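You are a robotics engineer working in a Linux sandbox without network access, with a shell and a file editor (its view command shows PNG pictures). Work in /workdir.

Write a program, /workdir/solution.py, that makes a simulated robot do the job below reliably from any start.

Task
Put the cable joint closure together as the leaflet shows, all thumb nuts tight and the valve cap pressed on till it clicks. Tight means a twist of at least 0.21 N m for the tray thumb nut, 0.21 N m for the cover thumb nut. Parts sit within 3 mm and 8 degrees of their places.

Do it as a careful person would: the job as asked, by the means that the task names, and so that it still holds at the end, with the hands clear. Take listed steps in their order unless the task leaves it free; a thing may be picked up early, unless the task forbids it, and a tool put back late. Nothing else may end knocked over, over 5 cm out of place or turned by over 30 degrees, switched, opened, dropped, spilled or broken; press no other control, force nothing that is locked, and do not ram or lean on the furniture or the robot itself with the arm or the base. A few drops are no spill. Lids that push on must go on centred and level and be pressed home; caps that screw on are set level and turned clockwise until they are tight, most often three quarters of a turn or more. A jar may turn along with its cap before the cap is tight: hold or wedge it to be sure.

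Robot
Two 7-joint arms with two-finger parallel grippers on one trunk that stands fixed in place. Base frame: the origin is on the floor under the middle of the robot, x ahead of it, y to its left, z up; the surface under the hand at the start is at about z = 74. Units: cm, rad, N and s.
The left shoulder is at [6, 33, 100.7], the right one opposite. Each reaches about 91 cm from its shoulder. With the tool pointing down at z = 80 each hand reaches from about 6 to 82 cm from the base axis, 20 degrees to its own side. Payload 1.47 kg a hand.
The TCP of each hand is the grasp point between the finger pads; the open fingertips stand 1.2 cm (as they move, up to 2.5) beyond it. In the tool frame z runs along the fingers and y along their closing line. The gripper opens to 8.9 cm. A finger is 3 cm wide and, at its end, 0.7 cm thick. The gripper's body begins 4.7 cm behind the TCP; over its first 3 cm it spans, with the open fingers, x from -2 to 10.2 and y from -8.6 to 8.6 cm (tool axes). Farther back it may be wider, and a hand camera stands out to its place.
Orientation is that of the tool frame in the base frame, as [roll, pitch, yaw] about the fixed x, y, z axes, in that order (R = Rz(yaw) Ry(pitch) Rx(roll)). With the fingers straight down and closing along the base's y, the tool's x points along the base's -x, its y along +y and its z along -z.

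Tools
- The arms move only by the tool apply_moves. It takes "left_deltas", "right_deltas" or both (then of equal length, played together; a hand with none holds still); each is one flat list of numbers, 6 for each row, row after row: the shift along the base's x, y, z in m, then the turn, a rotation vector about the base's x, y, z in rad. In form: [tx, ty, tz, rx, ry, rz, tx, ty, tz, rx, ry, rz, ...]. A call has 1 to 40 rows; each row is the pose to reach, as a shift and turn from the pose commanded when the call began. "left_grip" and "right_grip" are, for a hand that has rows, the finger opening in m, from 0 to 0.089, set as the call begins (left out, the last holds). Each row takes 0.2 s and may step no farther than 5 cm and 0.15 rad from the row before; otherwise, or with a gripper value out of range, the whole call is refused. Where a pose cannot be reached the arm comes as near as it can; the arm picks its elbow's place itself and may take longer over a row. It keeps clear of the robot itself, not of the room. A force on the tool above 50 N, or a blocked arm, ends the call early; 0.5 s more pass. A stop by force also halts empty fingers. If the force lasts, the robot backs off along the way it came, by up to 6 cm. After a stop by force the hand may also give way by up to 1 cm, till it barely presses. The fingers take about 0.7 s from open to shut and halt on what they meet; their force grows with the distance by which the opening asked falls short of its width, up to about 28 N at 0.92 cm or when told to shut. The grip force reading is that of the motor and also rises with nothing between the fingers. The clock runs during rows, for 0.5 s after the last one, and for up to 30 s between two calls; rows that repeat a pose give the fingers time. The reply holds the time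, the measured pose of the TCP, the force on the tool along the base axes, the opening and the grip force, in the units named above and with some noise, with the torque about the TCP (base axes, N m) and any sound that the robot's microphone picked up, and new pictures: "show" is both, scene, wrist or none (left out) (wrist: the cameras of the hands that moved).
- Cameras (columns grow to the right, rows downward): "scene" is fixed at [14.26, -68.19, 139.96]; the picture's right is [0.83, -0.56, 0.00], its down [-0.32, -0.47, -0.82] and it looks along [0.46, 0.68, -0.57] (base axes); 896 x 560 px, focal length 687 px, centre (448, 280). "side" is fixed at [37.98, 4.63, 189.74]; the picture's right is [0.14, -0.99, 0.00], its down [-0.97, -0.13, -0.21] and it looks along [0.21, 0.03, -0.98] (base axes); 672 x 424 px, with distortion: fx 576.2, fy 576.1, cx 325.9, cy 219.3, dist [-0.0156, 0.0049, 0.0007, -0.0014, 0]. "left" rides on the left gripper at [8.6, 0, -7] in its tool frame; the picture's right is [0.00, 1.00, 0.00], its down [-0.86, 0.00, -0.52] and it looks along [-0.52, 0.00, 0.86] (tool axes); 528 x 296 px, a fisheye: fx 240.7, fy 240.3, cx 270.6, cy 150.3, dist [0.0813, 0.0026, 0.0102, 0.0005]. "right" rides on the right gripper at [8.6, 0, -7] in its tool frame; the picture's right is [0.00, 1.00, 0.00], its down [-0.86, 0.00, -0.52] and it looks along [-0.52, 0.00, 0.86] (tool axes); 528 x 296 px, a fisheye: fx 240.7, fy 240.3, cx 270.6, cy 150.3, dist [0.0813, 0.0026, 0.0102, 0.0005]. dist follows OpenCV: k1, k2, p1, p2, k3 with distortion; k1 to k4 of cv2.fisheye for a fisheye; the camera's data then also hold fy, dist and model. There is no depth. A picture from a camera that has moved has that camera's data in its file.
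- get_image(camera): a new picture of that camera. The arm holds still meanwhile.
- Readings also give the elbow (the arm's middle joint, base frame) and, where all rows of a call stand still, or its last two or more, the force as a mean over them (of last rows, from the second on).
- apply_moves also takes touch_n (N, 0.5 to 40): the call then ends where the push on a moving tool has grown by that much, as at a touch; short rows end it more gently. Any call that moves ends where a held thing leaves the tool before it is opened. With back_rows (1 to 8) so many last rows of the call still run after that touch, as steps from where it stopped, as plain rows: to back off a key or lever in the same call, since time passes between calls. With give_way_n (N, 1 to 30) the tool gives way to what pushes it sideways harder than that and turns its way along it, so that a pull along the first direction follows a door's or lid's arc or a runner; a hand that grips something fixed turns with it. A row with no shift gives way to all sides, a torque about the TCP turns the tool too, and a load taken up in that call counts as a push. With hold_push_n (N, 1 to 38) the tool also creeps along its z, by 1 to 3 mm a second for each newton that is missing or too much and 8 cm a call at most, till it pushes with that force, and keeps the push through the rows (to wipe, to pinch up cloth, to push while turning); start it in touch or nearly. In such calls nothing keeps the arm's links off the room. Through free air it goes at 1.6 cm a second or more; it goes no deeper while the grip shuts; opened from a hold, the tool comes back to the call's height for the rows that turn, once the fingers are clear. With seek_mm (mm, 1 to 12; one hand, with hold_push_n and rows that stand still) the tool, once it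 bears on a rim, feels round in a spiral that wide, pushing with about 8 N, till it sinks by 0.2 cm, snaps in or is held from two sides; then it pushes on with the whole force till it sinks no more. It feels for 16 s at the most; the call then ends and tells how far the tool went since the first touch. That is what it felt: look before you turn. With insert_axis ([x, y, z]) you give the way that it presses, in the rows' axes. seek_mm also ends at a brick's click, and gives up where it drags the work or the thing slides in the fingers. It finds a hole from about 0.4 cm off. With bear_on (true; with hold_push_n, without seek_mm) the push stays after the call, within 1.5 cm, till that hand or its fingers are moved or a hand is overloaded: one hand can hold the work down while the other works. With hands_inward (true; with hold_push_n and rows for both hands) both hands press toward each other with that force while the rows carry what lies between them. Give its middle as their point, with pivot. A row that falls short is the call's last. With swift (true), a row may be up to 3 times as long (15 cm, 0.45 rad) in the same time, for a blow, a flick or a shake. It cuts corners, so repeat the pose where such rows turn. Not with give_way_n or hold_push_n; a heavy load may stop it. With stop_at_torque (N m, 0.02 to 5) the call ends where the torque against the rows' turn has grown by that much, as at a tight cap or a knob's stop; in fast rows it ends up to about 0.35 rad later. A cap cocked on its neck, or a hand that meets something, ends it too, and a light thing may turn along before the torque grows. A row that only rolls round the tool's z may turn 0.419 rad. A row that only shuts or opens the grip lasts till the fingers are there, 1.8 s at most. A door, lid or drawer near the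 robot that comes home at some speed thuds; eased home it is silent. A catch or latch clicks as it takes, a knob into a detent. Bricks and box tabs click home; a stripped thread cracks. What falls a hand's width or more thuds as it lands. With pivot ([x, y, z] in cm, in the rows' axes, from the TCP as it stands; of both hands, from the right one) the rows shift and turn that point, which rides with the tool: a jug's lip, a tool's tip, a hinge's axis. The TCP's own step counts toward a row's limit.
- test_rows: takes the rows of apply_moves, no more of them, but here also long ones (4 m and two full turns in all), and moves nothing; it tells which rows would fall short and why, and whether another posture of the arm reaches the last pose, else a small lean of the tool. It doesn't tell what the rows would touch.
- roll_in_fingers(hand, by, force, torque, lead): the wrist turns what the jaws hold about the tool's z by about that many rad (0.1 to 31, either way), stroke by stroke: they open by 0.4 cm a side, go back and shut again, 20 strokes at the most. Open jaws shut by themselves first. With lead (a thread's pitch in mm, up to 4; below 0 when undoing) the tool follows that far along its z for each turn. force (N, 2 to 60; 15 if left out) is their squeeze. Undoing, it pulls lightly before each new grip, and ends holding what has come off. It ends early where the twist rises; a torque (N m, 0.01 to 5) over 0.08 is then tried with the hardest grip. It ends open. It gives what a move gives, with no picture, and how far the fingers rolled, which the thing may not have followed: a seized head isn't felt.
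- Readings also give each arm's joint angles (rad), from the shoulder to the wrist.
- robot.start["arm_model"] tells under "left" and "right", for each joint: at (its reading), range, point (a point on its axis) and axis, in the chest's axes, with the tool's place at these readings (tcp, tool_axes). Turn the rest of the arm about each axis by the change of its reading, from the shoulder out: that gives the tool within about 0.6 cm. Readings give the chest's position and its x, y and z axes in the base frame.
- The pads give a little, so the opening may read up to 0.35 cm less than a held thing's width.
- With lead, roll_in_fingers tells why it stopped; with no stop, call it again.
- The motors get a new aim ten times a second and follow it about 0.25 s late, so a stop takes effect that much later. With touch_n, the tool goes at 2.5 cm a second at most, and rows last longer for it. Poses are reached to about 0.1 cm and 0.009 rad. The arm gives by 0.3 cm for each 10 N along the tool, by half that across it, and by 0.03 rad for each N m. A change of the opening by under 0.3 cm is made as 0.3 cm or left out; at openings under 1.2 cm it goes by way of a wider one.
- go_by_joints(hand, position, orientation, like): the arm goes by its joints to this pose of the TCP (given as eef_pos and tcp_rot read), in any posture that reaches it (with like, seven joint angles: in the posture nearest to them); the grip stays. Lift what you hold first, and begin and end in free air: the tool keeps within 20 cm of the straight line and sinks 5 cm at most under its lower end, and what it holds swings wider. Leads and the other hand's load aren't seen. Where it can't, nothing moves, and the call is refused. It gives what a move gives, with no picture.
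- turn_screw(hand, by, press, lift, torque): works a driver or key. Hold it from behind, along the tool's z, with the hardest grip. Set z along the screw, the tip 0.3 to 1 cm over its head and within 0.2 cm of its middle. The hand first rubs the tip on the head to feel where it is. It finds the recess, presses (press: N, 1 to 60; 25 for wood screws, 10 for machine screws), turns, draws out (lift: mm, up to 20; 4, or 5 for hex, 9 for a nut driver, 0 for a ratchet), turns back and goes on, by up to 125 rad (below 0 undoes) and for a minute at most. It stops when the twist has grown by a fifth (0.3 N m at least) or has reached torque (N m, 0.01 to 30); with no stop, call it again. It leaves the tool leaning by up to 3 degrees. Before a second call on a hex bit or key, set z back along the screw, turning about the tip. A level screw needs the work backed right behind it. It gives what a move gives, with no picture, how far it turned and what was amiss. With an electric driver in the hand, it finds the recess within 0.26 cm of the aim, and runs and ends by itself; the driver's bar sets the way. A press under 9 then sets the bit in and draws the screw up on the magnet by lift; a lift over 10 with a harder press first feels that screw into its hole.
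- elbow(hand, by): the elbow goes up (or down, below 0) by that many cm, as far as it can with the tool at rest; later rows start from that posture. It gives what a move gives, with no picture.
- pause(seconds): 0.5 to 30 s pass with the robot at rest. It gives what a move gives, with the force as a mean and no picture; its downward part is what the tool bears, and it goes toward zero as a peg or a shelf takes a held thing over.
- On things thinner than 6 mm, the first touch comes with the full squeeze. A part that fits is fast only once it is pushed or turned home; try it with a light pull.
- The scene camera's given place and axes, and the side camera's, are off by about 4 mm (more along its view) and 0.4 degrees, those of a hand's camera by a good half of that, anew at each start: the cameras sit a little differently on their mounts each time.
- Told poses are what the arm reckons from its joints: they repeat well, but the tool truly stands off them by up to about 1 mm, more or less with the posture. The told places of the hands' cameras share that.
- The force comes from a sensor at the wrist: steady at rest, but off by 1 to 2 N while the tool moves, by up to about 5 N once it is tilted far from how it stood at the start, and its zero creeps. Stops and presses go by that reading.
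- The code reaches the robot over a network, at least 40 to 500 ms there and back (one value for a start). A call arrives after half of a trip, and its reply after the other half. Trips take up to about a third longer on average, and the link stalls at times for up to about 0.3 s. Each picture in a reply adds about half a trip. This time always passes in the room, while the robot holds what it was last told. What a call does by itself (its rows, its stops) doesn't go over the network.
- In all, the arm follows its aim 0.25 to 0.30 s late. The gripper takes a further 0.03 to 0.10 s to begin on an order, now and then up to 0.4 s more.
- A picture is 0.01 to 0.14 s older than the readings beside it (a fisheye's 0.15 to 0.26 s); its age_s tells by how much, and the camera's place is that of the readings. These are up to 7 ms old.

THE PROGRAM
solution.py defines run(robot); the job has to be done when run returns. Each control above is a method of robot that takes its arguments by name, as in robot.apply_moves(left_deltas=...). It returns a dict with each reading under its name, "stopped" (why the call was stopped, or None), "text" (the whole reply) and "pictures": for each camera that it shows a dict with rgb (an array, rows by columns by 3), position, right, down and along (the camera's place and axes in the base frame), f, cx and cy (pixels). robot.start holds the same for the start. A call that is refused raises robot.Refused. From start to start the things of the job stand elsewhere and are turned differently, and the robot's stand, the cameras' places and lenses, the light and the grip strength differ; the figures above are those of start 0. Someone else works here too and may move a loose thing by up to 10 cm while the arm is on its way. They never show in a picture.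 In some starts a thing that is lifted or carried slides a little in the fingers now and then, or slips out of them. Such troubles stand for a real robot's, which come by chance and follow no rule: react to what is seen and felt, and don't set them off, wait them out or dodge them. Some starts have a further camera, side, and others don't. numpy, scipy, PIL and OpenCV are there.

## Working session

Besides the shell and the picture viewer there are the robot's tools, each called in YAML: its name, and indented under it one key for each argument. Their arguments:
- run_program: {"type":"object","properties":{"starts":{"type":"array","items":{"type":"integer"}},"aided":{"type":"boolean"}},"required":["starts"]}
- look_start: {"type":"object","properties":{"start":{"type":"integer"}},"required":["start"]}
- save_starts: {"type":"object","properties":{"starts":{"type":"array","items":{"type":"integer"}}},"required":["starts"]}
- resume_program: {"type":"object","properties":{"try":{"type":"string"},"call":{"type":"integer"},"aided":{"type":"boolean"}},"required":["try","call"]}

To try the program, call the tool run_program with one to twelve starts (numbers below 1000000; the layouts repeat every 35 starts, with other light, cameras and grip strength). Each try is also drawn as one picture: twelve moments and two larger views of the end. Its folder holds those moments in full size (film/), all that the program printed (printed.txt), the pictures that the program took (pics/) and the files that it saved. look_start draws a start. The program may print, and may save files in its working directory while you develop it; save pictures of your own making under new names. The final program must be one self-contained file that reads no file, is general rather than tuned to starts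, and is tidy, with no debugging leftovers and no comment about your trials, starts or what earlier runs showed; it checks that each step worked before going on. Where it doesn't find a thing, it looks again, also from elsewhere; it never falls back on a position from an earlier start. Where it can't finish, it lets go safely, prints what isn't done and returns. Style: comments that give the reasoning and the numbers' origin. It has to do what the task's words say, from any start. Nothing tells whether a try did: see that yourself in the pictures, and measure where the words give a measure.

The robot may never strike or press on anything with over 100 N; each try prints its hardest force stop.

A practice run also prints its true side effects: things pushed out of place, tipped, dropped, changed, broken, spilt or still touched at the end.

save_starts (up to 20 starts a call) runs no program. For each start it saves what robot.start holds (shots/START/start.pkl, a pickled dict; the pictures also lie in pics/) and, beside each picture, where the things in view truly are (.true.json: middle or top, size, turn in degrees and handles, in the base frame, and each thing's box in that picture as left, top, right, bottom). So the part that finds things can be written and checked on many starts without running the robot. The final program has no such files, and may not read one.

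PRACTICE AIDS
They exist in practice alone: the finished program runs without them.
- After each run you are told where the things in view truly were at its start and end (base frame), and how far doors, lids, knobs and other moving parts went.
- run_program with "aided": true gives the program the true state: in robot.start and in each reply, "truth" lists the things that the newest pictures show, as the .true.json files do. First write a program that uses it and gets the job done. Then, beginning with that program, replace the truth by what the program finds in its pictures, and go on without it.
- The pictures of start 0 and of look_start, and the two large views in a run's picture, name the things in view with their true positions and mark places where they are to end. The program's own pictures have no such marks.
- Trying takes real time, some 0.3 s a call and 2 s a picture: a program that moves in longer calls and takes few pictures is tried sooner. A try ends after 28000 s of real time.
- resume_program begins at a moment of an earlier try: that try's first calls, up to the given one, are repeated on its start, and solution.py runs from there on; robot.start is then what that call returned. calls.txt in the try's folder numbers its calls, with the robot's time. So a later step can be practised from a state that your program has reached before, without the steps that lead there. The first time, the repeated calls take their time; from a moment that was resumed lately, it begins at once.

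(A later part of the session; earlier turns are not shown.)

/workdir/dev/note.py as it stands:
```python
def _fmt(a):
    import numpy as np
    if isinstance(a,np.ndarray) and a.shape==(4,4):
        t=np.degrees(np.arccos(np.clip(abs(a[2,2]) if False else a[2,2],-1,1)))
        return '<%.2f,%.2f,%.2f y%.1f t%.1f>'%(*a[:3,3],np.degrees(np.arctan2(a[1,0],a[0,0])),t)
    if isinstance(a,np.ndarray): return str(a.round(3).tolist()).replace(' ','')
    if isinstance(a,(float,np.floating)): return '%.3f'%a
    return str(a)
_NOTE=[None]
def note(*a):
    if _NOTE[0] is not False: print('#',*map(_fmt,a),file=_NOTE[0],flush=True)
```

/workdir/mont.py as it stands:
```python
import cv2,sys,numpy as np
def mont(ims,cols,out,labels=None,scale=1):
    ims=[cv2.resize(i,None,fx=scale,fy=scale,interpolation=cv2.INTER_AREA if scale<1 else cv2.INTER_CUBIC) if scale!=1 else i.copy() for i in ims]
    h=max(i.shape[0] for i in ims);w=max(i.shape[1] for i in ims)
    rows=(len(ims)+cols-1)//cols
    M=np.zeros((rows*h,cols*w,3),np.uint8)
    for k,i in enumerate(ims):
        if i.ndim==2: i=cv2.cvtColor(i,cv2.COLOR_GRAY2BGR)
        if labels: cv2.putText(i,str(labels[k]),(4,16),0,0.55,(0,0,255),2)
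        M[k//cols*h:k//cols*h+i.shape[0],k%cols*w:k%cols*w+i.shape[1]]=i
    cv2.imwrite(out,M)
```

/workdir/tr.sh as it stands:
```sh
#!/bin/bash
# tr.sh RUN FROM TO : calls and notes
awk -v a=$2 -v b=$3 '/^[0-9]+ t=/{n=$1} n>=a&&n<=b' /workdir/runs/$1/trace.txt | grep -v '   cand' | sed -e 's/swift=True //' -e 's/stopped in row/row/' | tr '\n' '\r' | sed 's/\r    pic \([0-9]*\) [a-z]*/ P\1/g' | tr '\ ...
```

```bash
cd /workdir; cat src/a_geo.py src/b_shape.py src/c_parts.py
```

```text
"""Assemble the cable joint closure as its leaflet shows.

Order (leaflet panels 2 to 7): four seals, desiccant cartridge and earth link, the splice trays
(blue, orange, green, brown from the bottom up), tray lid and its brass nut, the cover, its four
yellow nuts and the valve cap.

Everything is found by fitting small CAD-like models to the edges in the hand cameras' pictures.
Lengths are in cm, angles in rad, forces in N.  A pose is a 4 x 4 matrix.
"""
import itertools
from contextlib import suppress
from dataclasses import dataclass, replace

import cv2
import numpy as np
from scipy.spatial import cKDTree
from scipy.spatial.transform import Rotation

TABLE = 74.0    # height of the bench top, from the task


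# ------------------------------------------------------------------------------------------------
# Poses
# ------------------------------------------------------------------------------------------------

def frame(shift=(0, 0, 0), turn=(0, 0, 0)):
    """The pose with this origin and this rotation vector."""
    pose = np.eye(4)
    pose[:3, :3] = cv2.Rodrigues(np.array(turn, float))[0]
    pose[:3, 3] = shift
    return pose


def flat(x=0.0, y=0.0, z=0.0, yaw=0.0):
    return frame((x, y, z), (0, 0, yaw))


def inverse(pose):
    back = np.eye(4)
    back[:3, :3] = pose[:3, :3].T
    back[:3, 3] = -pose[:3, 3] @ pose[:3, :3]
    return back


def carry(pose, points):
    """Points given in a frame, expressed in that frame's parent."""
    return np.asarray(points, float) @ pose[:3, :3].T + pose[:3, 3]


def nudged(pose, shift=(0, 0, 0), turn=(0, 0, 0)):
    """The pose shifted along, and turned in place about, its parent's axes."""
    moved = frame(turn=turn) @ pose
    moved[:3, 3] = pose[:3, 3] + shift
    return moved


def raised(pose, by):
    return nudged(pose, (0, 0, by))


def turn_between(a, b):
    """The rotation vector, in the parent's axes, that takes pose a to pose b."""
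    return Rotation.from_matrix(b[:3, :3] @ a[:3, :3].T).as_rotvec()


def tilt(pose):
    """The angle between a pose's z and straight up."""
    return float(np.arccos(np.clip(pose[2, 2], -1, 1)))


def gap(a, b):
    """Horizontal distance between two poses."""
    return float(np.hypot(*(a[:2, 3] - b[:2, 3])))


def wrap(angle):
    return (angle + np.pi) % (2 * np.pi) - np.pi


def unit(vectors):
    return vectors / (np.linalg.norm(vectors, axis=-1, keepdims=True) + 1e-12)


def first(pair):
    return pair[0]


def grid(*axes):
    return np.stack(np.meshgrid(*axes, indexing="ij"), -1).reshape(-1, len(axes))


# ------------------------------------------------------------------------------------------------
# Models
# ------------------------------------------------------------------------------------------------

# Ranges of hue (degrees), saturation and value, in pictures balanced on the blue bench mat.  They
# are wide enough for the gripper's shadow, so brass counts as yellow and brown as orange.
HUES = (-30, 330)
COLOURS = {
    "mat": [((185, 222), (0.18, 0.45), (0.45, 9))],
    "red": [((-15, 11), (0.45, 1), (0.1, 9))],
    "orange": [((11, 36), (0.25, 1), (0.2, 9))],
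    "yellow": [((34, 72), (0.17, 1), (0.25, 9))],
    "lime": [((68, 112), (0.25, 1), (0.15, 9))],
    "green": [((115, 165), (0.28, 1), (0.15, 9))],
    "blue": [((212, 240), (0.47, 1), (0.15, 9))],
    "white": [(HUES, (0, 0.17), (0.9, 9))],
    "pale": [(HUES, (0, 0.21), (0.55, 9))],
    "grey": [(HUES, (0, 0.22), (0.2, 1.05))],
    "lit grey": [(HUES, (0, 0.2), (0.52, 0.95))],   # the shell stays under 0.5
    "dark": [(HUES, (0, 0.3), (0, 0.6))],
    "colourless": [(HUES, (0, 0.19), (0, 9))],
    "any": [(HUES, (0, 1), (0, 9))],
}
COLOURS["brassy"] = COLOURS["yellow"] + COLOURS["white"]    # brass may mirror a lamp


class Shape:
    """Coloured boxes and upright cylinders, and points along the edges a camera can see."""

    def __init__(self, spacing=1.0, colour="dark", swing=np.pi / 2):
        self.spacing = spacing  # between the edge points
        self.colour = colour    # the main colour, by which the thing is looked for
        self.swing = swing      # how far it may stand turned, either way
        self.marks = None       # lines that tell its top from its underside
        self.boxes, self.box_colours = np.zeros((0, 2, 3)), []
        self.rods, self.rod_colours = np.zeros((0, 5)), []
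        self.points, self.tangents = np.zeros((0, 3)), np.zeros((0, 3))
        self.low, self.high = np.full(3, np.inf), np.full(3, -np.inf)

    @property
    def middle(self):
        return (self.low + self.high) / 2

    @property
    def radius(self):
        return np.linalg.norm(self.high - self.low) / 2

    @property
    def is_round(self):
        """Round parts look the same at any yaw, all others after half a turn."""
        return not len(self.boxes)

    @property
    def heart(self):
        """The middle of what has the main colour, if that is one solid; else of the whole."""
        middles = np.vstack([self.boxes.mean(1), np.c_[self.rods[:, :2], self.rods[:, 3:].mean(1)]])
        own = middles[np.array(self.box_colours + self.rod_colours) == list(COLOURS).index(self.colour)]
        return own[0] if len(own) == 1 else self.middle

    def _edge(self, points, tangents):
        self.points = np.vstack([self.points, points])
        self.tangents = np.vstack([self.tangents, np.broadcast_to(tangents, points.shape)])

    def _solid(self, low, high, colour):
        self.low, self.high = np.minimum(self.low, low), np.maximum(self.high, high)
        return list(COLOURS).index(colour or self.colour)

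    def line(self, a, b):
        a, b = np.array(a, float), np.array(b, float)
        count = max(2, int(np.linalg.norm(b - a) / self.spacing))
        self._edge(a + (b - a) * (np.arange(count)[:, None] + 0.5) / count, unit(b - a))

    def loop(self, corners, z):
        for a, b in zip(corners, corners[1:] + corners[:1]):
            self.line((*a, z), (*b, z))

    def circle(self, x, y, z, radius):
        count = max(10, int(2 * np.pi * radius / self.spacing))
        angle = np.arange(count) * 2 * np.pi / count
        cos, sin = np.cos(angle), np.sin(angle)
        self._edge(np.c_[cos, sin, 0 * cos] * radius + (x, y, z), np.c_[-sin, cos, 0 * cos])

    def prism(self, corners, low, high):
        self.loop(corners, low)
        self.loop(corners, high)
        for corner in corners:
            self.line((*corner, low), (*corner, high))

    def block(self, xs, ys, zs, colour=None):
        """A solid box whose edges are not used."""
        corners = np.sort(np.array([xs, ys, zs], float).T, axis=0)
        self.boxes = np.vstack([self.boxes, [corners]])
        self.box_colours.append(self._solid(*corners, colour))

    def box(self, xs, ys, zs, colour=None):
        self.block(xs, ys, zs, colour)
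        self.prism(rectangle(xs, ys), *zs)

    def rod(self, x, y, radius, low, high, colour=None):
        """A solid cylinder whose rims are not used."""
        self.rods = np.vstack([self.rods, (x, y, radius, low, high)])
        self.rod_colours.append(
            self._solid((x - radius, y - radius, low), (x + radius, y + radius, high), colour))

    def cylinder(self, x, y, radius, low, high, colour=None):
        self.rod(x, y, radius, low, high, colour)
        self.circle(x, y, low, radius)
        self.circle(x, y, high, radius)

    def face(self, z):
        """Start the marks, which lie on the end face at this height and show only from its side."""
        self.marks = Shape(self.spacing)
        self.marks.block(both(9), both(9), (z, self.middle[2]))
        return self.marks

    def edges(self, eye):
        """Edge points and directions, with the outlines that the cylinders show to this eye."""
        points, tangents = [self.points], [self.tangents]
        for x, y, radius, low, high in self.rods:
            away = np.hypot(eye[0] - x, eye[1] - y)
            if away <= radius:
                continue
            count = max(2, int((high - low) / self.spacing))
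            z = low + (high - low) * (np.arange(count) + 0.5) / count
            for side in (-1, 1):
                angle = np.arctan2(eye[1] - y, eye[0] - x) + side * np.arccos(radius / away)
                points.append(grid([x + radius * np.cos(angle)], [y + radius * np.sin(angle)], z))
                tangents.append(np.tile((0.0, 0.0, 1.0), (count, 1)))
        return np.vstack(points), np.vstack(tangents)

    def _entries(self, eye, points, grown):
        """Where each ray from the eye (0) through a point (1) enters each solid; else inf."""
        rays = points - eye
        rays = np.where(np.abs(rays) < 1e-9, 1e-9, rays)

        def slab(low, high, axis):
            a = (low[:, None] - grown - eye[axis]) / rays[:, axis]
            b = (high[:, None] + grown - eye[axis]) / rays[:, axis]
            return np.minimum(a, b), np.maximum(a, b)

        def shared(*spans):
            near = np.max([span[0] for span in spans], axis=0)
            far = np.min([span[1] for span in spans], axis=0)
            return np.where((near < far) & (far > 0), near, np.inf)

        offset = eye[:2] - self.rods[:, :2]
        square = (rays[:, :2] ** 2).sum(1)
        nearest = -offset @ rays[:, :2].T / square
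        outside = (offset ** 2).sum(1) - (self.rods[:, 2] + grown) ** 2
        half = np.sqrt(np.maximum(nearest ** 2 - outside[:, None] / square, 0))
        return np.vstack([
            shared(*(slab(self.boxes[:, 0, k], self.boxes[:, 1, k], k) for k in range(3))),
            shared((nearest - half, nearest + half), slab(self.rods[:, 3], self.rods[:, 4], 2))])

    def entry(self, eye, points, grown=0.0):
        return self._entries(eye, points, grown).min(0)

    def patches(self, eye):
        """An even spread of surface points that the eye sees, their colours, and points beside."""
        margin = 0.3 + 0.1 * self.radius
        across = np.linalg.svd((self.middle - eye)[None])[2][1:]
        steps = np.linspace(-1, 1, 21) * (self.radius + margin)
        plane = self.middle + grid(steps, steps) @ across
        entries = self._entries(eye, plane, 0.0)
        inside = np.isfinite(entries).any(0)
        beside = np.isfinite(self.entry(eye, plane, margin)) & ~inside
        surface = eye + (plane[inside] - eye) * entries.min(0)[inside, None]
        colours = np.array(self.box_colours + self.rod_colours)[entries.argmin(0)[inside]]
        return surface, colours, plane[beside]

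    def box_distance(self, points):
        """How far each point is from the box around the whole shape; below 0 inside it."""
        past = np.maximum(self.low - points, points - self.high)
        return np.linalg.norm(np.maximum(past, 0), axis=-1) + np.minimum(past.max(-1), 0)

    def distance(self, points):
        """How far each point is from the solid; below 0 inside it."""
        points = points[:, None]
        past_box = np.maximum(self.boxes[:, 0] - points, points - self.boxes[:, 1])
        past_rod = np.stack([
            np.linalg.norm(points[..., :2] - self.rods[:, :2], axis=-1) - self.rods[:, 2],
            np.maximum(self.rods[:, 3] - points[..., 2], points[..., 2] - self.rods[:, 4])], -1)
        return np.hstack([np.linalg.norm(np.maximum(past, 0), axis=-1) + np.minimum(past.max(-1), 0)
                          for past in (past_box, past_rod)]).min(1)


def rectangle(xs, ys):
    return [(xs[0], ys[0]), (xs[1], ys[0]), (xs[1], ys[1]), (xs[0], ys[1])]


def both(half):
    return (-half, half)


# The parts' sizes are measured from close-up pictures, to about 0.3 mm.  Each frame has its origin
# in the middle of the underside.  The shell's x points from the cartridge ring to the brass pins.
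STUDS = rectangle(both(9.0), both(6.6))
RIM, PLATE, STUD_TOP, TRAY_HEIGHT = 5.8, 0.7, 7.5, 1.0


def shell_shape():
    shape = Shape(0.45)
    shape.block(both(13.45), both(5.3), (0, 0.8))                               # floor
    shape.rod(-9.8, 0, 1.35, 0.8, 2.4)                                          # cartridge ring
    shape.circle(-9.8, 0, 2.4, 1.35)
    shape.circle(-9.8, 0, 2.4, 1.08)
    shape.rod(0, 0, 0.3, 4.7, 6.3, "pale")                                      # tray stud
    for side in (-1, 1):
        shape.block(both(13.45), (side * 4.8, side * 5.3), (0, 5.3))            # wall
        shape.block(both(13.45), (side * 4.8, side * 7.95), (5.3, RIM))         # flange
        shape.loop(rectangle(both(13.45), (side * 4.82, side * 7.95)), RIM)
        shape.loop(rectangle(both(13.43), (side * 5.44, side * 5.76)), RIM)     # gasket
        shape.block((side * 12.5, side * 13.45), both(5.3), (0, 2.4))           # end wall
        for ys in ((-4.8, -3.7), both(1.0), (3.7, 4.8)):                        # teeth by the slots
            shape.block((side * 12.5, side * 13.45), ys, (2.4, 5.0))
            shape.block((side * 12.65, side * 13.35), ys, (5.0, RIM))
            shape.loop(rectangle((side * 12.65, side * 13.35), ys), RIM)
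        shape.rod(side * 5.5, 0, 0.4, 1.2, 6.0)                                 # tray post
        shape.rod(9.8, side * 2.1, 0.3, 0.8, 3.0, "yellow")                     # earth pin
    for x, y in STUDS:
        shape.rod(x, y, 0.3, RIM, STUD_TOP - 0.1, "pale")
        shape.circle(x, y, STUD_TOP, 0.2)
    return shape


def stud_shape():
    """What shows of a cover stud above the cover."""
    shape = Shape(0.08, "pale")
    shape.rod(0, 0, 0.29, 0.1, 0.65)
    shape.rod(0, 0, 0.22, 0.8, 1.0)
    shape.circle(0, 0, 1.0, 0.22)
    return shape


def cover_shape():
    shape = Shape(0.45)
    shape.box(both(13.97), both(7.98), (0, PLATE))
    shape.box(both(7.5), both(2.48), (PLATE, 3.0))                              # grip
    shape.rod(0, 0, 0.36, 3.0, 4.1, "yellow")                                   # valve
    for x, y in STUDS:
        shape.circle(x, y, PLATE, 0.42)
    return shape


def seal_shape(colour, lit=None):
    """An H in plan, with a foot that is chamfered by about 1.5 mm and has two grooves."""
    shape = Shape(0.15, lit or colour)
    shape.block(both(1.0), both(1.2), (0.3, 3.38), colour)
    shape.block(both(0.88), both(1.15), (0, 0.3), colour)
    foot = shape.face(0)
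    for side in (-1, 1):
        shape.block((side * 0.56, side * 1.0), both(1.57), (0.3, 3.38), colour)
        shape.block((side * 0.68, side * 0.88), both(1.45), (0, 0.3), colour)
        shape.line((side * 0.88, -1.45, 0), (side * 0.88, 1.45, 0))
        shape.line((-0.6, side * 1.15, 0), (0.6, side * 1.15, 0))
        foot.line((side * 0.57, -1, 0), (side * 0.57, 1, 0))
    half = [(1.0, 1.57), (0.56, 1.57), (0.56, 1.2), (-0.56, 1.2), (-0.56, 1.57), (-1.0, 1.57)]
    outline = half + [(-x, -y) for x, y in half]
    shape.loop(outline, 3.38)
    for corner in outline:
        shape.line((*corner, 0.4), (*corner, 3.38))
    return shape


def lid_shape(colour="white", height=0.4):
    shape = Shape(0.25, colour)
    shape.box(both(7.0), both(2.7), (0, height), "pale" if colour == "white" else colour)
    for x, radius in ((-5.5, 0.48), (0, 0.41), (5.5, 0.48)):
        shape.circle(x, 0, 0, radius)
        shape.circle(x, 0, height, radius)
    return shape


def tray_shape(colour):
    """A thicker lid, with two pockets of seven white sleeves each."""
    shape = lid_shape(colour, TRAY_HEIGHT)
    top = shape.face(TRAY_HEIGHT)
    for side in (-1, 1):
        shape.block((side * 1.0, side * 4.6), both(2.1), (0.5, TRAY_HEIGHT + 0.001), "any")
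        for y in np.linspace(-1.95, 1.95, 14):
            top.line((side * 2.3, y, TRAY_HEIGHT), (side * 3.3, y, TRAY_HEIGHT))
    return shape


def link_shape():
    shape = Shape(0.15, "lime")
    shape.box(both(0.7), both(2.9), (0, 0.4), "brassy")
    shape.box(both(0.59), both(1.16), (0.4, 3.97))
    for y in both(2.1):
        shape.circle(0, y, 0.4, 0.38)
    return shape


def cartridge_shape():
    shape = Shape(0.15, "yellow")
    shape.rod(0, 0, 0.945, 0.3, 3.6, "pale")
    shape.cylinder(0, 0, 0.85, 0, 0.05, "pale")                                 # chamfered foot
    shape.cylinder(0, 0, 1.0, 3.6, 4.58)
    return shape


def nut_shape():
    shape = Shape(0.15, "yellow")
    shape.rod(0, 0, 0.75, 0, 0.6, "brassy")
    shape.cylinder(0, 0, 1.34, 0.6, 1.6, "brassy")
    shape.circle(0, 0, 1.6, 0.31)
    shape.circle(0, 0, 0, 0.31)
    shape.circle(0, 0, 0, 0.75)
    shape.face(0).circle(0, 0, 0, 0.75)
    return shape


def cap_shape():
    shape = Shape(0.12, "blue")
    shape.cylinder(0, 0, 0.78, 0, 1.67)
    shape.face(0).circle(0, 0, 0, 0.42)
    return shape


def leaflet_shape():
    """A board that leans back by 30 degrees from the origin, as a flight of steps, and its base."""
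    shape = Shape(1.0, "colourless", swing=0.35)    # it faces its reader
    shape.block((0, 20), both(21.15), (0, 0.1))
    shape.block((0.6, 15.4), both(21.1), (0, 1.0))
    for share in np.arange(1, 13) / 12:
        shape.block((15.25 * share, 15.4), both(21.1), (0, 26.4 * share - 0.1))
    shape.line((0, -21.15, 0.2), (0, 21.15, 0.2))
    for y in both(21.15):
        shape.line((0, y, 0.2), (15.25, y, 26.5))
        shape.line((0, y, 0.1), (20, y, 0.1))
    return shape


@dataclass(eq=False)
class Kind:
    """A sort of part, and how it is held and fitted."""
    name: str
    shape: Shape
    grips: tuple = ()       # (tool yaw in the part's frame, width); the first is used for fitting
    tip: float = 0.0        # height of the fingertips above the part's underside
    bite: float = 0.6       # from the fingertips up to the middle of the gripped faces
    lead: float = 0.0       # how far above its seat the part meets its slot, pins or posts
    push: float = 6.0       # force that takes it home
    twist: float = 0.0      # N m that the task asks of a nut
    stand: float = 0.0      # height of its underside above the bench as it is laid out


ACROSS_X, ACROSS_Y = np.pi / 2, 0.0
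PUSH_FIT = 26.0     # the task gives 6 to 24 N for push fits

STUD = stud_shape()
SHELL = Kind("shell", shell_shape())
LEAFLET = Kind("leaflet", leaflet_shape())
COVER = Kind("cover", cover_shape(), ((ACROSS_Y, 5.0),), tip=1.0, bite=1.0, lead=1.7, push=10.0)
RED_SEAL = Kind("blanking seal", seal_shape("red"), ((ACROSS_X, 2.0), (ACROSS_Y, 3.15)),
                tip=1.5, bite=0.9, lead=3.4, push=PUSH_FIT)
GREY_SEAL = replace(RED_SEAL, name="cable seal", shape=seal_shape("grey", "lit grey"))
CARTRIDGE = Kind("cartridge", cartridge_shape(), ((0.0, 2.0),), tip=2.9, bite=1.1,
                 lead=1.6, push=10.0)
LINK = Kind("earth link", link_shape(), ((ACROSS_X, 1.2), (ACROSS_Y, 2.4)), tip=2.6, bite=0.7,
            lead=2.6, push=12.0)
BLUE_TRAY = Kind("blue tray", tray_shape("blue"), ((ACROSS_Y, 5.4),), tip=0.18, bite=0.4, lead=5.4)
ORANGE_TRAY = replace(BLUE_TRAY, name="orange tray", shape=tray_shape("orange"), lead=4.4)
GREEN_TRAY = replace(BLUE_TRAY, name="green tray", shape=tray_shape("green"), lead=3.4)
BROWN_TRAY = replace(ORANGE_TRAY, name="brown tray", lead=2.4)
LID = replace(BLUE_TRAY, name="tray lid", shape=lid_shape(), tip=-0.12, bite=0.3,
              lead=1.4, stand=1.0)
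COVER_NUT = Kind("cover thumb nut", nut_shape(), ((0.0, 2.7),), tip=0.45, lead=1.0,
                 twist=0.21)
TRAY_NUT = replace(COVER_NUT, name="tray thumb nut")
CAP = Kind("valve cap", cap_shape(), ((0.0, 1.6),), tip=0.35, lead=1.3,
           push=PUSH_FIT)

# Pairs that share a model and a colour range: the first of each is the duller one.
DULLER = {TRAY_NUT: COVER_NUT, BROWN_TRAY: ORANGE_TRAY}
VIVID = 0.665   # saturation: brown and brass have 0.4 to 0.62, orange and yellow over 0.7

# The leaflet's steps, each with the part's seat in the shell's frame.
STEPS = [
    (RED_SEAL, flat(-13, 2.35, 2.4)), (GREY_SEAL, flat(-13, -2.35, 2.4)),
    (GREY_SEAL, flat(13, 2.35, 2.4)), (RED_SEAL, flat(13, -2.35, 2.4)),
    (CARTRIDGE, flat(-9.8, 0, 0.7)), (LINK, flat(9.8, 0, 0.7)),
    *[(kind, flat(z=1.2 + level * TRAY_HEIGHT))
      for level, kind in enumerate((BLUE_TRAY, ORANGE_TRAY, GREEN_TRAY, BROWN_TRAY, LID))],
    (TRAY_NUT, flat(z=1.6 + 4 * TRAY_HEIGHT)),
    (COVER, flat(z=RIM)),
    # Crosswise, so that the cover comes down evenly.
    *[(COVER_NUT, flat(*STUDS[corner], RIM + PLATE)) for corner in (0, 2, 1, 3)],
    (CAP, flat(z=RIM + 3.15)),
]


@dataclass(eq=False)
class Thing:
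    """One part, where it was last seen; a fitted part also has its seat."""
    kind: Kind
    pose: np.ndarray
    seat: np.ndarray = None


def solids(things, *but):
    return [(thing.kind.shape, thing.pose) for thing in things if thing not in but]


def finger_length(opening):
    """TCP to fingertips.  They swing on 5.5 cm links: 1.2 cm when open, 2.5 cm at most."""
    return np.sqrt(5.5 ** 2 - (opening / 2 - 0.9) ** 2) - 3.0


def gripper_shape(opening):
    """The hand in the tool's frame: the task's figures, and the fingers' steps from pictures."""
    shape, tip, inner = Shape(), finger_length(opening), opening / 2
    for side in (-1, 1):
        for thick, start, end in ((0.7, 0, 2.0), (1.25, 2.0, 4.5), (2.3, 4.5, 5.1), (3.3, 5.1, 7.5)):
            shape.block(both(1.5), (side * inner, side * (inner + thick)), (tip - start, tip - end))
    shape.block(both(2.0), both(max(6.0, inner + 4.2)), (-4.7, -7.7))
    shape.block(both(4.0), both(6.5), (-7.7, -30))
    return shape
```

```bash
cd /workdir; cat src/d_view.py src/e_find.py
```

```text
# ------------------------------------------------------------------------------------------------
# Pictures
# ------------------------------------------------------------------------------------------------

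class Camera:
    """A hand's fisheye camera: its mount on the tool, its lens and its colour balance."""

    def __init__(self, picture, tool):
        axes = np.array([picture["right"], picture["down"], picture["along"]], float).T
        self.mount = inverse(tool) @ frame(picture["position"],
                                           Rotation.from_matrix(axes).as_rotvec())
        self.focal = np.array([picture["f"], picture["fy"]], float)
        self.centre = np.array([picture["cx"], picture["cy"]], float)
        self.stretch = [*picture["dist"][::-1], 1]
        self.mat = np.array([140.0, 172.0, 195.0])  # a usual mat, until a picture shows it

    def pixels(self, points):
        """Where points, given in the camera's frame, lie in the picture."""
        off_axis = np.hypot(points[..., 0], points[..., 1]) + 1e-9
        angle = np.arctan2(off_axis, points[..., 2])
        scale = angle * np.polyval(self.stretch, np.minimum(angle, 1.4) ** 2) / off_axis
        return points[..., :2] * scale[..., None] * self.focal + self.centre

    def balanced(self, rgb):
        """Hue, saturation and value, scaled so that the mat always comes out the same blue."""
        hue, saturation, value = cv2.split(cv2.cvtColor(rgb / 255, cv2.COLOR_RGB2HSV))
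        mat = (abs(hue - 207) < 28) & (abs(saturation - 0.31) < 0.19) & (value > 0.42)
        if mat.mean() > 0.1:
            self.mat = np.median(rgb[mat], axis=0)
        hsv = cv2.cvtColor(np.float32(rgb / self.mat * (0.72, 0.88, 1.0)), cv2.COLOR_RGB2HSV)
        hsv[..., 0] = (hsv[..., 0] + 30) % 360 - 30
        return hsv


class View:
    """One picture, with the tool's pose and opening when it was taken."""

    def __init__(self, rgb, camera, tool, opening):
        self.rgb = np.asarray(rgb, np.float32)
        self.camera, self.tool, self.gripper = camera, tool, gripper_shape(opening)
        self.hsv = camera.balanced(cv2.GaussianBlur(self.rgb, (0, 0), 0.6))
        self.masks = np.array([
            np.any([cv2.inRange(self.hsv, *np.array(ranges, float).T) for ranges in shades], axis=0)
            for shades in COLOURS.values()])

    @property
    def pose(self):
        return self.tool @ self.camera.mount

    def eye(self, pose):
        """The camera's place in a thing's frame."""
        return carry(inverse(pose), self.pose[:3, 3])

    def pixels(self, points):
        return self.camera.pixels(carry(inverse(self.pose), points))

    def shows(self, pixels, margin=3):
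        size = np.array(self.rgb.shape[1::-1])
        return np.all((pixels >= margin) & (pixels <= size - 1 - margin), axis=-1)

    def unhidden(self, points, blockers):
        """Which points lie behind neither the hand nor any of the (shape, pose) pairs."""
        grown = 0.12    # the models' own uncertainty
        rays = points - self.pose[:3, 3]
        lengths = np.linalg.norm(rays, axis=1)
        free = np.ones(len(points), bool)
        for shape, pose in [(self.gripper, self.tool), *blockers]:
            middle = carry(pose, shape.middle) - self.pose[:3, 3]
            near = free & (middle @ middle - (rays @ middle / lengths) ** 2 < (shape.radius + 0.3) ** 2)
            if near.any():
                entry = shape.entry(self.eye(pose), carry(inverse(pose), points[near]), grown)
                # What a thing merely rests on or against does not hide it.
                free[near] = (1 - entry) * lengths[near] < 3 * grown
        return free

    def coloured(self, points, colours):
        """Which points are in the picture, and which of those have their colour (an index)."""
        pixels = np.rint(self.pixels(points)).astype(int)
        shown = self.shows(pixels)
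        return shown, shown & self.masks[colours, pixels[..., 1] * shown, pixels[..., 0] * shown]


def sample(image, pixels):
    """Interpolated values of an image at a two-dimensional array of pixels."""
    return cv2.remap(image, pixels.astype(np.float32), None, cv2.INTER_CUBIC,
                     borderMode=cv2.BORDER_REPLICATE)


def visible_edges(view, shape, pose, blockers):
    """Model points and picture normals of the edges that stand free in a view."""
    eye = view.eye(pose)
    points, tangents = shape.edges(eye)
    pixels = view.pixels(carry(pose, points))
    # An edge that points at the camera has no direction in the picture.
    keep = view.shows(pixels) & (np.abs((unit(points - eye) * tangents).sum(1)) < 0.96)
    keep[keep] = shape.entry(eye, points[keep], -0.004) > 1
    keep[keep] = view.unhidden(carry(pose, points[keep]), blockers)
    points, tangents, pixels = points[keep], tangents[keep], pixels[keep]
    # An inner edge within 3 pixels of the outline would be taken for the (stronger) outline.
    pixel = np.linalg.norm(points - eye, axis=1, keepdims=True) / view.camera.focal[0]
    across = unit(np.cross(points - eye, tangents)) * pixel
    beside = np.vstack([points + k * across for k in (-3, -0.1, 0.1, 3)])
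    solid = np.isfinite(shape.entry(eye, beside)).reshape(4, -1)
    keep = ~(solid[1] & solid[2]) | (solid[0] & solid[3])
    along = unit(view.pixels(carry(pose, points + 0.01 * tangents)) - pixels)
    return points[keep], np.c_[-along[:, 1], along[:, 0]][keep]


def nearest_edges(view, pixels, normals, reach):
    """How far along each normal the picture's best edge lies (pixels), and how clear it is."""
    steps = np.arange(-reach - 1, reach + 1.01, 0.5)
    across = pixels[:, None] + steps[:, None] * normals[:, None]
    along = normals[:, None, ::-1] * (0.6, -0.6)
    colours = (sample(view.rgb, across + along) + sample(view.rgb, across - along)) / 2
    slope = np.linalg.norm(colours[:, 2:] - colours[:, :-2], axis=2)
    before, here, after = slope[:, :-2], slope[:, 1:-1], slope[:, 2:]
    steps = steps[2:-2]
    merit = np.sqrt(here) * np.exp(-0.5 * (steps / reach) ** 2) * (here >= np.maximum(before, after))
    best = np.arange(len(pixels)), merit.argmax(1)
    bend = np.minimum(before[best] - 2 * here[best] + after[best], -1e-6)
    offsets = steps[best[1]] + np.clip(0.25 * (before[best] - after[best]) / bend, -0.5, 0.5)
    # Grain makes slopes of up to about 6 grey levels a pixel; from 26 on an edge is plain.
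    return offsets, np.clip((here[best] - 6) / 20, 0, 1) * (merit[best] > 0)


# ------------------------------------------------------------------------------------------------
# Finding and measuring things
# ------------------------------------------------------------------------------------------------

# How far a fit may shift and turn a pose (x, y, z and about x, y, z), as standard deviations.
ON_BENCH = np.array([1, 1, 0, 0, 0, 0.3])
NEAR_BENCH = np.array([1, 1, 0.1, 0.004, 0.004, 0.3])   # told poses are true to about 1 mm
ANYHOW = np.array([1, 1, 1, 0.3, 0.3, 0.3])
# Qualities (see below): a thing in plain view gets 0.65 to 0.9, chance likenesses up to 0.55.
SEEN = 0.45     # enough where the thing is expected
SURE = 0.56     # needed where it may be anywhere and any way up


def fit_edges(shape, views, blockers, model, freedom, reaches):
    """Robust least squares between a shape's edges and those in the views.

    model(values, view) gives the shape's pose and a function from its points to pixels.  The
    search for edges narrows from round to round (reaches, in pixels).  Returns the values.
    """
    scaled, free = np.zeros(len(freedom)), np.flatnonzero(freedom)
    for reach in reaches:
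        rows = []
        for view in views:
            pose, project = model(scaled * freedom, view)
            points, normals = visible_edges(view, shape, pose, blockers)
            if not len(points):
                continue
            pixels = project(points)
            slopes = [((model((scaled + step) * freedom, view)[1](points) - pixels) * normals).sum(1)
                      for step in np.eye(len(freedom))[free] * 1e-3]
            rows.append((np.array(slopes).T * 1e3, *nearest_edges(view, pixels, normals, reach)))
        if not rows:
            break
        slopes, offsets, clearness = (np.concatenate(column) for column in zip(*rows))
        step = np.zeros(len(free))
        for width in reach * np.array([1, 0.5, 0.3, 0.3]):
            weighted = slopes.T * clearness / (1 + ((slopes @ step - offsets) / width) ** 2) ** 2
            step = np.linalg.solve(weighted @ slopes + np.eye(len(free)),
                                   weighted @ offsets - scaled[free])
        scaled[free] += step
    return scaled * freedom


def refine(shape, pose, views, blockers, freedom, reaches=(5, 3, 2, 1.5), axes=np.eye(3)):
    """The pose near this one whose edges fit best; the freedom is along and about the axes."""
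    middle = frame(shape.middle)

    def model(values, view):
        moved = nudged(pose @ middle, axes @ values[:3], axes @ values[3:]) @ inverse(middle)
        return moved, lambda points: view.pixels(carry(moved, points))

    return model(fit_edges(shape, views, blockers, model, freedom, reaches), None)[0]


def calibrate(camera, shape, pose, views):
    """Correct a camera's mount and lens until its views of one thing on the bench agree."""
    def model(values, view):
        moved = nudged(pose, values[:3], values[3:6])
        local = inverse(view.pose @ frame(values[6:9], values[9:12])) @ moved

        def project(points):
            pixels = camera.pixels(carry(local, points))
            return pixels + values[12:14] + (pixels - camera.centre) * values[14]
        return view.pose @ local, project

    # The task puts the mount's error at 2 to 3 mm and 0.25 degrees; the lens is off by a pixel or so.
    freedom = np.r_[ON_BENCH, [0.2] * 3, [0.004] * 3, 1.0, 1.0, 0.003]
    values = fit_edges(shape, views, [], model, freedom, (7, 5, 3, 2, 1.5, 1.5))
    camera.mount = camera.mount @ frame(values[6:9], values[9:12])
    camera.centre, camera.focal = camera.centre + values[12:14], camera.focal * (1 + values[14])
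    return nudged(pose, values[:3], values[3:6])


def colour_match(shape, pose, views, blockers, shifts=np.zeros((1, 3))):
    """For each shift: the share of the shape that has its colours, less the share beside it."""
    counts = np.zeros((2, 2, len(shifts)))
    for view in views:
        surface, colours, beside = shape.patches(view.eye(pose))
        points = carry(pose, np.vstack([surface, beside]))
        colours = np.r_[colours, np.full(len(beside), list(COLOURS).index(shape.colour))]
        free = view.unhidden(points, blockers)
        inside = (np.arange(len(points)) < len(surface))[free]
        found = np.array(view.coloured(points[free] + shifts[:, None], colours[free]))
        counts += found[..., inside].sum(-1), found[..., ~inside].sum(-1)
    # The 10 keeps a thing that barely shows from scoring well.
    shares = counts[:, 1] / (counts[:, 0] + 10)
    return shares[0] - 0.7 * shares[1]


def edge_match(shape, pose, views, blockers, par=0.0):
    """The share of a shape's visible edges that the pictures show to about a pixel, less par."""
    agreeing, count = 0.0, 10
    for view in views:
        points, normals = visible_edges(view, shape, pose, blockers)
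        if len(points):
            offsets, clearness = nearest_edges(view, view.pixels(carry(pose, points)), normals, 3)
            agreeing += (np.sqrt(clearness) * np.exp(-0.5 * offsets ** 2) - par).sum()
            count += len(points)
    return agreeing / count


def quality(shape, pose, views, blockers):
    """From 0 to 1: how well both colours and edges bear a pose out."""
    colour = max(colour_match(shape, pose, views, blockers)[0], 0)
    return np.sqrt(colour * edge_match(shape, pose, views, blockers))


def footing(shape, pose, blockers):
    """How far a thing is above the bench, and how far from other things."""
    return underside(shape, pose) - TABLE, clearance(carry(pose, shape.points), blockers)


def credibility(shape, pose, views, blockers):
    """The quality of a fallen thing's pose, less fines if it would be sunk in or afloat."""
    above, room = footing(shape, pose, blockers)
    # Only edges are measured, and a plate may rest on something between them.
    faults = np.array([-above, -room, min(above, room - 0.05 * shape.radius)])
    return quality(shape, pose, views, blockers) - np.clip(0.3 * (faults - 0.15), 0, 0.12).sum()


def vividness(shape, pose, views, blockers):
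    """The saturation of a thing's colour; the upper quartile leaves out glare and blurred rims."""
    found = []
    for view in views:
        surface, colours, _ = shape.patches(view.eye(pose))
        points = carry(pose, surface)
        points = points[view.coloured(points, colours)[1] & view.unhidden(points, blockers)]
        columns, rows = np.rint(view.pixels(points)).astype(int).T
        found.extend(view.hsv[rows, columns, 1])
    return np.percentile(found, 75)


def best_views(views, shape, pose, count=4):
    """The views that show most of a thing, and from nearest."""
    points = carry(pose, shape.points)
    merits = [view.shows(view.pixels(points), -10).mean() / np.linalg.norm(view.eye(pose))
              for view in views]
    return [views[index] for index in np.argsort(merits)[::-1][:count] if merits[index] > 0]


def colour_share(points, colour, views, blockers):
    """For each point: how many of the views that can see it show this colour there."""
    votes, voters = np.zeros(len(points)), np.full(len(points), 0.5)
    for view in views:
        shown, coloured = view.coloured(points, list(COLOURS).index(colour))
        shown[shown] = view.unhidden(points[shown], blockers)
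        votes, voters = votes + (shown & coloured), voters + shown
    return votes / voters


def likely_spots(shape, views, blockers, area, heights):
    """Points in an area (two corners) where the views agree on the shape's colour, best first."""
    size = np.sqrt(np.prod((shape.high - shape.low)[:2]))
    xs, ys = (np.arange(low, high, max(0.5, size / 8)) for low, high in zip(*area))
    peaks = []
    for z in heights:
        share = colour_share(grid(xs, ys, [z]), shape.colour, views, blockers).reshape(len(xs), -1)
        width = 0.3 * size / (xs[1] - xs[0])
        peaks.append(cv2.GaussianBlur(share, (0, 0), width)
                     - cv2.GaussianBlur(share, (0, 0), 2.5 * width))
    points, peaks = grid(xs, ys, heights), np.stack(peaks, -1).ravel()
    while peaks.max() > 0.05:
        spot = points[peaks.argmax()]
        peaks[np.linalg.norm(points - spot, axis=1) < 0.7 * size] = 0
        # It is not within another thing, and it rests on the bench or near another thing.
        room = clearance(spot[None], blockers)
        if room > 0.15 and (room < 2.5 or spot[2] < TABLE + 1.8 * shape.radius):
            yield spot


def clearance(points, blockers):
    """The least distance between the points and the (shape, pose) pairs, up to 3 cm."""
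    least = 3.0
    for shape, pose in blockers:
        local = carry(inverse(pose), points)
        local = local[shape.box_distance(local) < least]
        if len(local):
            least = min(least, shape.distance(local).min())
    return least


def level_shifts(half, steps=5):
    return grid(*[np.linspace(-half, half, 2 * steps + 1)] * 2, [0.0])


def best_fit(shape, guesses, views, blockers, freedom):
    """Quality and pose of the best of the guesses, once each is fitted to the edges."""
    poses = [refine(shape, guess, views, blockers, freedom) for guess in guesses]
    scores = [quality(shape, pose, views, blockers) for pose in poses]
    return max(scores), poses[np.argmax(scores)]


def by_colour(shape, guesses, shifts, views, blockers, count):
    """The count guesses whose colours match best, each moved by the shift that suits it."""
    scores = np.array([colour_match(shape, guess, views, blockers, shifts) for guess in guesses])
    # The mean of the shifts that are about as good as the best is finer than their grid.
    return [nudged(guesses[index], shifts[scores[index] >= scores[index].max() - 0.02].mean(0))
            for index in np.argsort(-scores.max(1))[:count]]


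def follow(shape, pose, views, blockers, freedom=ON_BENCH):
    """Quality and pose of a thing that should be within about a centimetre of this pose."""
    views = best_views(views, shape, pose)
    arcs = (0,) if shape.is_round else (0, -0.6, 0.6)
    turned = [nudged(pose, turn=(0, 0, arc / shape.radius)) for arc in arcs]
    shifted = by_colour(shape, turned, level_shifts(0.8 + 0.05 * shape.radius), views, blockers, 1)
    stayed, moved = (best_fit(shape, guesses, views, blockers, freedom)
                     for guesses in ([pose], shifted))
    # A long thing whose ends do not show fits about as well anywhere along its length.
    return moved if moved[0] > stayed[0] + 0.003 * shape.radius else stayed


def distinct(shape, found, blockers, least):
    """The poses among (quality, pose) pairs that are good enough and in nothing else's place."""
    poses = []
    for score, pose in sorted(found, key=first, reverse=True):
        core = carry(pose, shape.middle + (shape.points - shape.middle) * 0.6)
        note("   cand", shape.colour, score, pose, clearance(core, blockers))
        if score > least and clearance(core, blockers + [(shape, other) for other in poses]) > 0:
            poses.append(pose)
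    return poses


def search_bench(shape, base, views, blockers, area, count=1):
    """Qualities and poses of what may be count things that stand upright at this height."""
    yaws = [0.0] if shape.is_round else np.arange(-8, 8) / 8 * shape.swing
    # From above, a thing's colour is that of its top; the large ones are judged by their middle.
    mark = shape.middle if shape.radius > 10 else np.array([0, 0, shape.high[2] - 0.2])
    spots = likely_spots(shape, views, blockers, area, [base + mark[2]])
    for spot in itertools.islice(spots, 2 * count + 3):
        guesses = [flat(*spot[:2], base, yaw) @ flat(*-mark[:2]) for yaw in yaws]
        near = best_views(views, shape, flat(*spot[:2], base))
        # A small thing's edges tell its yaw better than its colour does.
        fits = [best_fit(shape, guesses[::2], near, blockers, ON_BENCH)] if shape.radius < 5 else []
        # Colours place a large thing only roughly, so more of its guesses go on to the edges.
        for half, keep in ((0.6, 6), (0.1, 1 + int(shape.radius / 6))):
            shifts = level_shifts(half * shape.radius, 7)
            guesses = by_colour(shape, guesses, shifts, near, blockers, keep)
        yield max(fits + [follow(shape, guess, views, blockers) for guess in guesses], key=first)


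def fit_fallen(shape, spot, views, blockers, hints=()):
    """Credibility and pose of a thing that lies any way up, with its colour at this spot."""
    can_tumble = shape.radius < 10      # the cover is wider than it is ever carried high
    # Every way up in steps of 30 degrees.  Spinning a round part about its axis changes nothing.
    ways = [flat(yaw=yaw) @ frame(turn=(0, lean * np.pi / 6, 0)) @ flat(yaw=spin)
            for lean in range(7 if can_tumble else 2)
            for yaw in np.arange(12) * np.pi / (6 if lean % 6 else 12)
            for spin in ([0] if shape.is_round or lean % 6 == 0 else [0, np.pi / 2])
            if not (shape.is_round and lean % 6 == 0 and yaw)]
    guesses = [frame(spot) @ way @ frame(-shape.heart) for way in ways]
    views, reach = best_views(views, shape, guesses[0]), 0.4 + 0.3 * shape.radius
    shifts = grid(*[np.linspace(-reach, reach, 7)] * 3)

    def fitted(guess):
        if shape.radius > 5:    # a few degrees move its ends by many pixels
            guess = refine(shape, guess, views, blockers, ANYHOW, (16, 12, 8))
        pose = settled(shape, refine(shape, guess, views, blockers, ANYHOW))
        return credibility(shape, pose, views, blockers), pose

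    def with_marks(fit):
        marks = edge_match(shape.marks, fit[1], views, blockers, par=0.25) if shape.marks else 0
        return fit[0] + 0.25 * marks + 0.02 * (fit[1][2, 2] > 0.9)     # upright is the likeliest

    # The best few ways are varied in steps of 12 degrees, and the best of those fitted to edges.
    finer = [guess @ frame(shape.middle, turn) @ frame(-shape.middle)
             for guess in by_colour(shape, guesses, shifts, views, blockers, 10)
             for turn in 0.2 * np.r_[np.zeros((1, 3)), np.eye(3), -np.eye(3)]]
    guesses = [by_colour(shape, finer[start:start + 7], shifts / 2.5, views, blockers, 1)[0]
               for start in range(0, len(finer), 7)]
    _, pose = max(map(fitted, [*hints, *guesses]), key=first)
    # Most parts look much alike from either end, so the best fit is tried turned over as well.
    ways = [rolled(shape, pose, quarters) for quarters in range(4 if can_tumble else 1)]
    return max(map(fitted, ways), key=with_marks)


def rolled(shape, pose, quarters):
    """The pose after so many quarter turns about the thing's own x."""
    return pose @ frame(shape.middle, (quarters * np.pi / 2, 0, 0)) @ frame(-shape.middle)


def underside(shape, pose):
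    return carry(pose, shape.points)[:, 2].min()


def landed(shape, pose, blockers):
    """Where a thing first meets something if it falls straight down from this pose."""
    while min(footing(shape, pose, blockers)) > 0.2:
        pose = raised(pose, -0.2)
    return pose


def settled(shape, pose):
    """A pose that nearly lies flat on the bench is made to do so exactly."""
    if shape.is_round:
        pose = pose @ flat(yaw=np.arctan2(pose[2, 1], pose[2, 0]))     # so that its y is level
    middle, up = frame(shape.middle), pose[:3, :3] @ np.round(pose[2, :3])
    level = nudged(pose @ middle, turn=np.cross(up, (0, 0, 1))) @ inverse(middle)
    above = underside(shape, level) - TABLE
    lies_flat = np.arccos(min(1, abs(pose[2, :3]).max())) < min(0.25, 0.4 / shape.radius)
    return raised(level, -above) if lies_flat and abs(above) < 0.2 else pose
```

```bash
cd /workdir; cat dev/lib.py | head -80; cat dev/spy.py; cat ev.sh; ls runs/018_start218; cat runs/018_start218/calls.txt | tail -5
```

```text
import glob,pickle,sys,json,os,time
sys.path.insert(0,'/workdir')
exec(open('/workdir/dev/note.py').read())
for f in sorted(glob.glob('/workdir/src/*.py')): exec(compile(open(f).read(),f,'exec'))
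from mont import mont
np.set_printoptions(precision=3,suppress=True,linewidth=170)
def toolpose(st,h): return frame(st[h+'_eef_pos'],Rotation.from_euler('xyz',st[h+'_tcp_rot']).as_rotvec())
def loadlog(r):
    if os.path.exists(f'/workdir/runs/{r}/log.pkl'): return pickle.load(open(f'/workdir/runs/{r}/log.pkl','rb'))
    L=[]
    with open(f'/workdir/runs/{r}/log.pks','rb') as f:
        try:
            while True: L.append(pickle.load(f))
        except (EOFError,pickle.UnpicklingError): return L
def mkviews(L,cams=None):
    cams={} if cams is None else cams; V=[]
    for e in L:
        h=e['cam']
        if h not in('left','right'): continue
        T=toolpose(e['state'],h)
        if h not in cams: cams[h]=Camera(e['pic'],T)
        V.append(View(e['pic']['rgb'],cams[h],T,e['state'][h+'_width']))
    return V
def overlay(view,items,scale=2,blockers=(),crop=None):
    im=cv2.resize(np.clip(view.rgb,0,255).astype(np.uint8)[...,::-1],None,fx=scale,fy=scale,interpolation=cv2.INTER_CUBIC)
    for sh,P in items:
        pts,_=visible_edges(view,sh,P,list(blockers))
        for u,v in view.pixels(carry(P,pts)): cv2.circle(im,(int(((u+.5)*scale-.5)*8),int(((v+.5)*scale-.5)*8)),6,(255,0,255),-1,cv2.LINE_AA,3)
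    if crop:
        sh,P=items[0]; c=view.pixels(carry(P,sh.middle))*scale; im=cv2.getRectSubPix(im,(crop,crop),(float(c[0]),float(c[1])))
    return im
KINDS={k.name:k for k in list(globals().values()) if isinstance(k,Kind)}
def viewof(e):
    h=e['cam']; T=toolpose(e['state'],h); c=Camera(e['pic'],T)
    if 'cams' in e: vars(c).update(e['cams'][h])
    return View(e['pic']['rgb'],c,T,e['state'][h+'_width'])
def thingsof(e): return [Thing(KINDS[n],p,s) for n,p,s in e['things']]
def entries(r,*idx):
    out={}
    with open(glob.glob(f'/workdir/runs/{r}')[0]+'/log.pks','rb') as f:
        for i in range(max(idx)+1):
            e=pickle.load(f)
            if i in idx: out[i]=e
    return [out[i] for i in idx]
import pickle as _pk, os as _os, time as _tm, re as _re
class Spy:
    def __init__(s,r):
        s._r=r; s.start=r.start; s.Refused=r.Refused; s.npic=0; s.state={}; s.n=0; s.f=open('trace.txt','w'); s.t0=_tm.time(); _NOTE[0]=s.f
        s._keep(r.start)
    def _keep(s,o):
        s.state={**s.state,**{k:v for k,v in o.items() if k!='pictures'}}
        for c,p in o.get('pictures',{}).items():
            b=_BENCH[0]; extra={}
            if b: extra=dict(cams={a.hand:dict(vars(a.camera)) for a in b.arms},things=[(t.kind.name,t.pose,t.seat) for t in b.things],clutter=b.clutter.astype('f2'))
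            st=_STEP[0]
            if st and st.plan: extra.update(kind=st.kind.name,grasp=st.plan.grasp,goal=st.plan.goal,holding=st.arm.holding)
            e=dict(cam=c,pic=p,state=s.state,call=s.n,**extra); print('    pic',s.npic,c,file=s.f); s.npic+=1
            with open('log.pks','ab') as f: _pk.dump(e,f)
    def __getattr__(s,name):
        def call(**k):
            hs=[h for h in('left','right') if h+'_deltas' in k or k.get('hand')==h]
            kk={a:(f'{len(b)//6}x'+str([round(v*m,2) for v,m in zip(b[-6:],(100,100,100,1,1,1))]).replace(' ','') if a.endswith('deltas') else (round(b,4) if isinstance(b,float) else np.round(b,2).tolist() if isinstance(b,list) else b)) for a,b in k.items() if a not in('show','insert_axis')}
            try: o=getattr(s._r,name)(**k)
            except s.Refused as e:
                print('REFUSED',name,kk,e,file=s.f,flush=True); raise
            s.n+=1
            line=f'{s.n} t={o.get("time_s")} '+(name+' ' if name!='apply_moves' else '')+' '.join(f'{a}={b}' for a,b in kk.items()).replace('_deltas','')
            for h in hs:
                if h+'_eef_pos' in o: line+=f" -> p={o[h+'_eef_pos']} F={o[h+'_contact_force']} Tz={o[h+'_wrist_torque'][2]} w={o[h+'_width']} g={o[h+'_finger_force']} q={[round(v,1) for v in o[h+'_joint angles']]}".replace(', ',',')
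            ex=[l for l in o['text'].split('\n') if not l.startswith(('left_','right_','chest','time_s','taken')) and 'joints allow' not in l]
            print(line,*(['!!',_re.sub('; the commanded pose.*?(got|one)','',' / '.join(ex)).replace('the force on the tool changed by as much as was asked','touch')] if ex else []),file=s.f)
            s._keep(o); s.f.flush(); return o
        return call
_BENCH=[None]
_binit=Bench.__init__
def _bi(self,robot): _binit(self,robot); _BENCH[0]=self
Bench.__init__=_bi
_STEP=[None]
_sinit=Step.__init__
def _si(self,*a): _sinit(self,*a); _STEP[0]=self
Step.__init__=_si
_run=run
START=int(_re.findall(r'start(\d+)',_os.getcwd()+' start0')[0])
def run(robot):
    import sys; sys.tracebacklimit=0
    robot=Spy(robot)
    try: _run(robot)
    except Exception:
        import traceback; sys.tracebacklimit=50; traceback.print_exc(file=robot.f); robot.f.flush(); sys.tracebacklimit=0; raise
    note('END',robot.state['time_s'],_tm.time()-robot.t0)
#!/bin/sh
# compact event view: ev.sh RUN FROM TO
./tr.sh $1 $2 $3 400 | grep -v 'cand\|pic \|^# track\|^# close\|^# load 0' | grep -E '^#|!!|push|grip=0.0 ' | sed 's/ q=\[[^]]*\]//; s/ Tz=[-0-9.]*//; s/ t=[0-9.]*//; s/[a-z]*=[0-9]*x\[[^]]*\] -> //; s/ hand out of reach, approached as far as the arm can//; s/ 0.000//; s/(left hand)//; s/(right hand)//; s/cover thumb //' | cut -c1-${4:-170}
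calls.txt
film
film.png
log.pks
pics
printed.txt
solution.py
trace.txt
310 1144.5 s apply_moves
311 1146.9 s apply_moves
312 1148.4 s apply_moves
313 1150.2 s apply_moves
314 1154.5 s apply_moves
```

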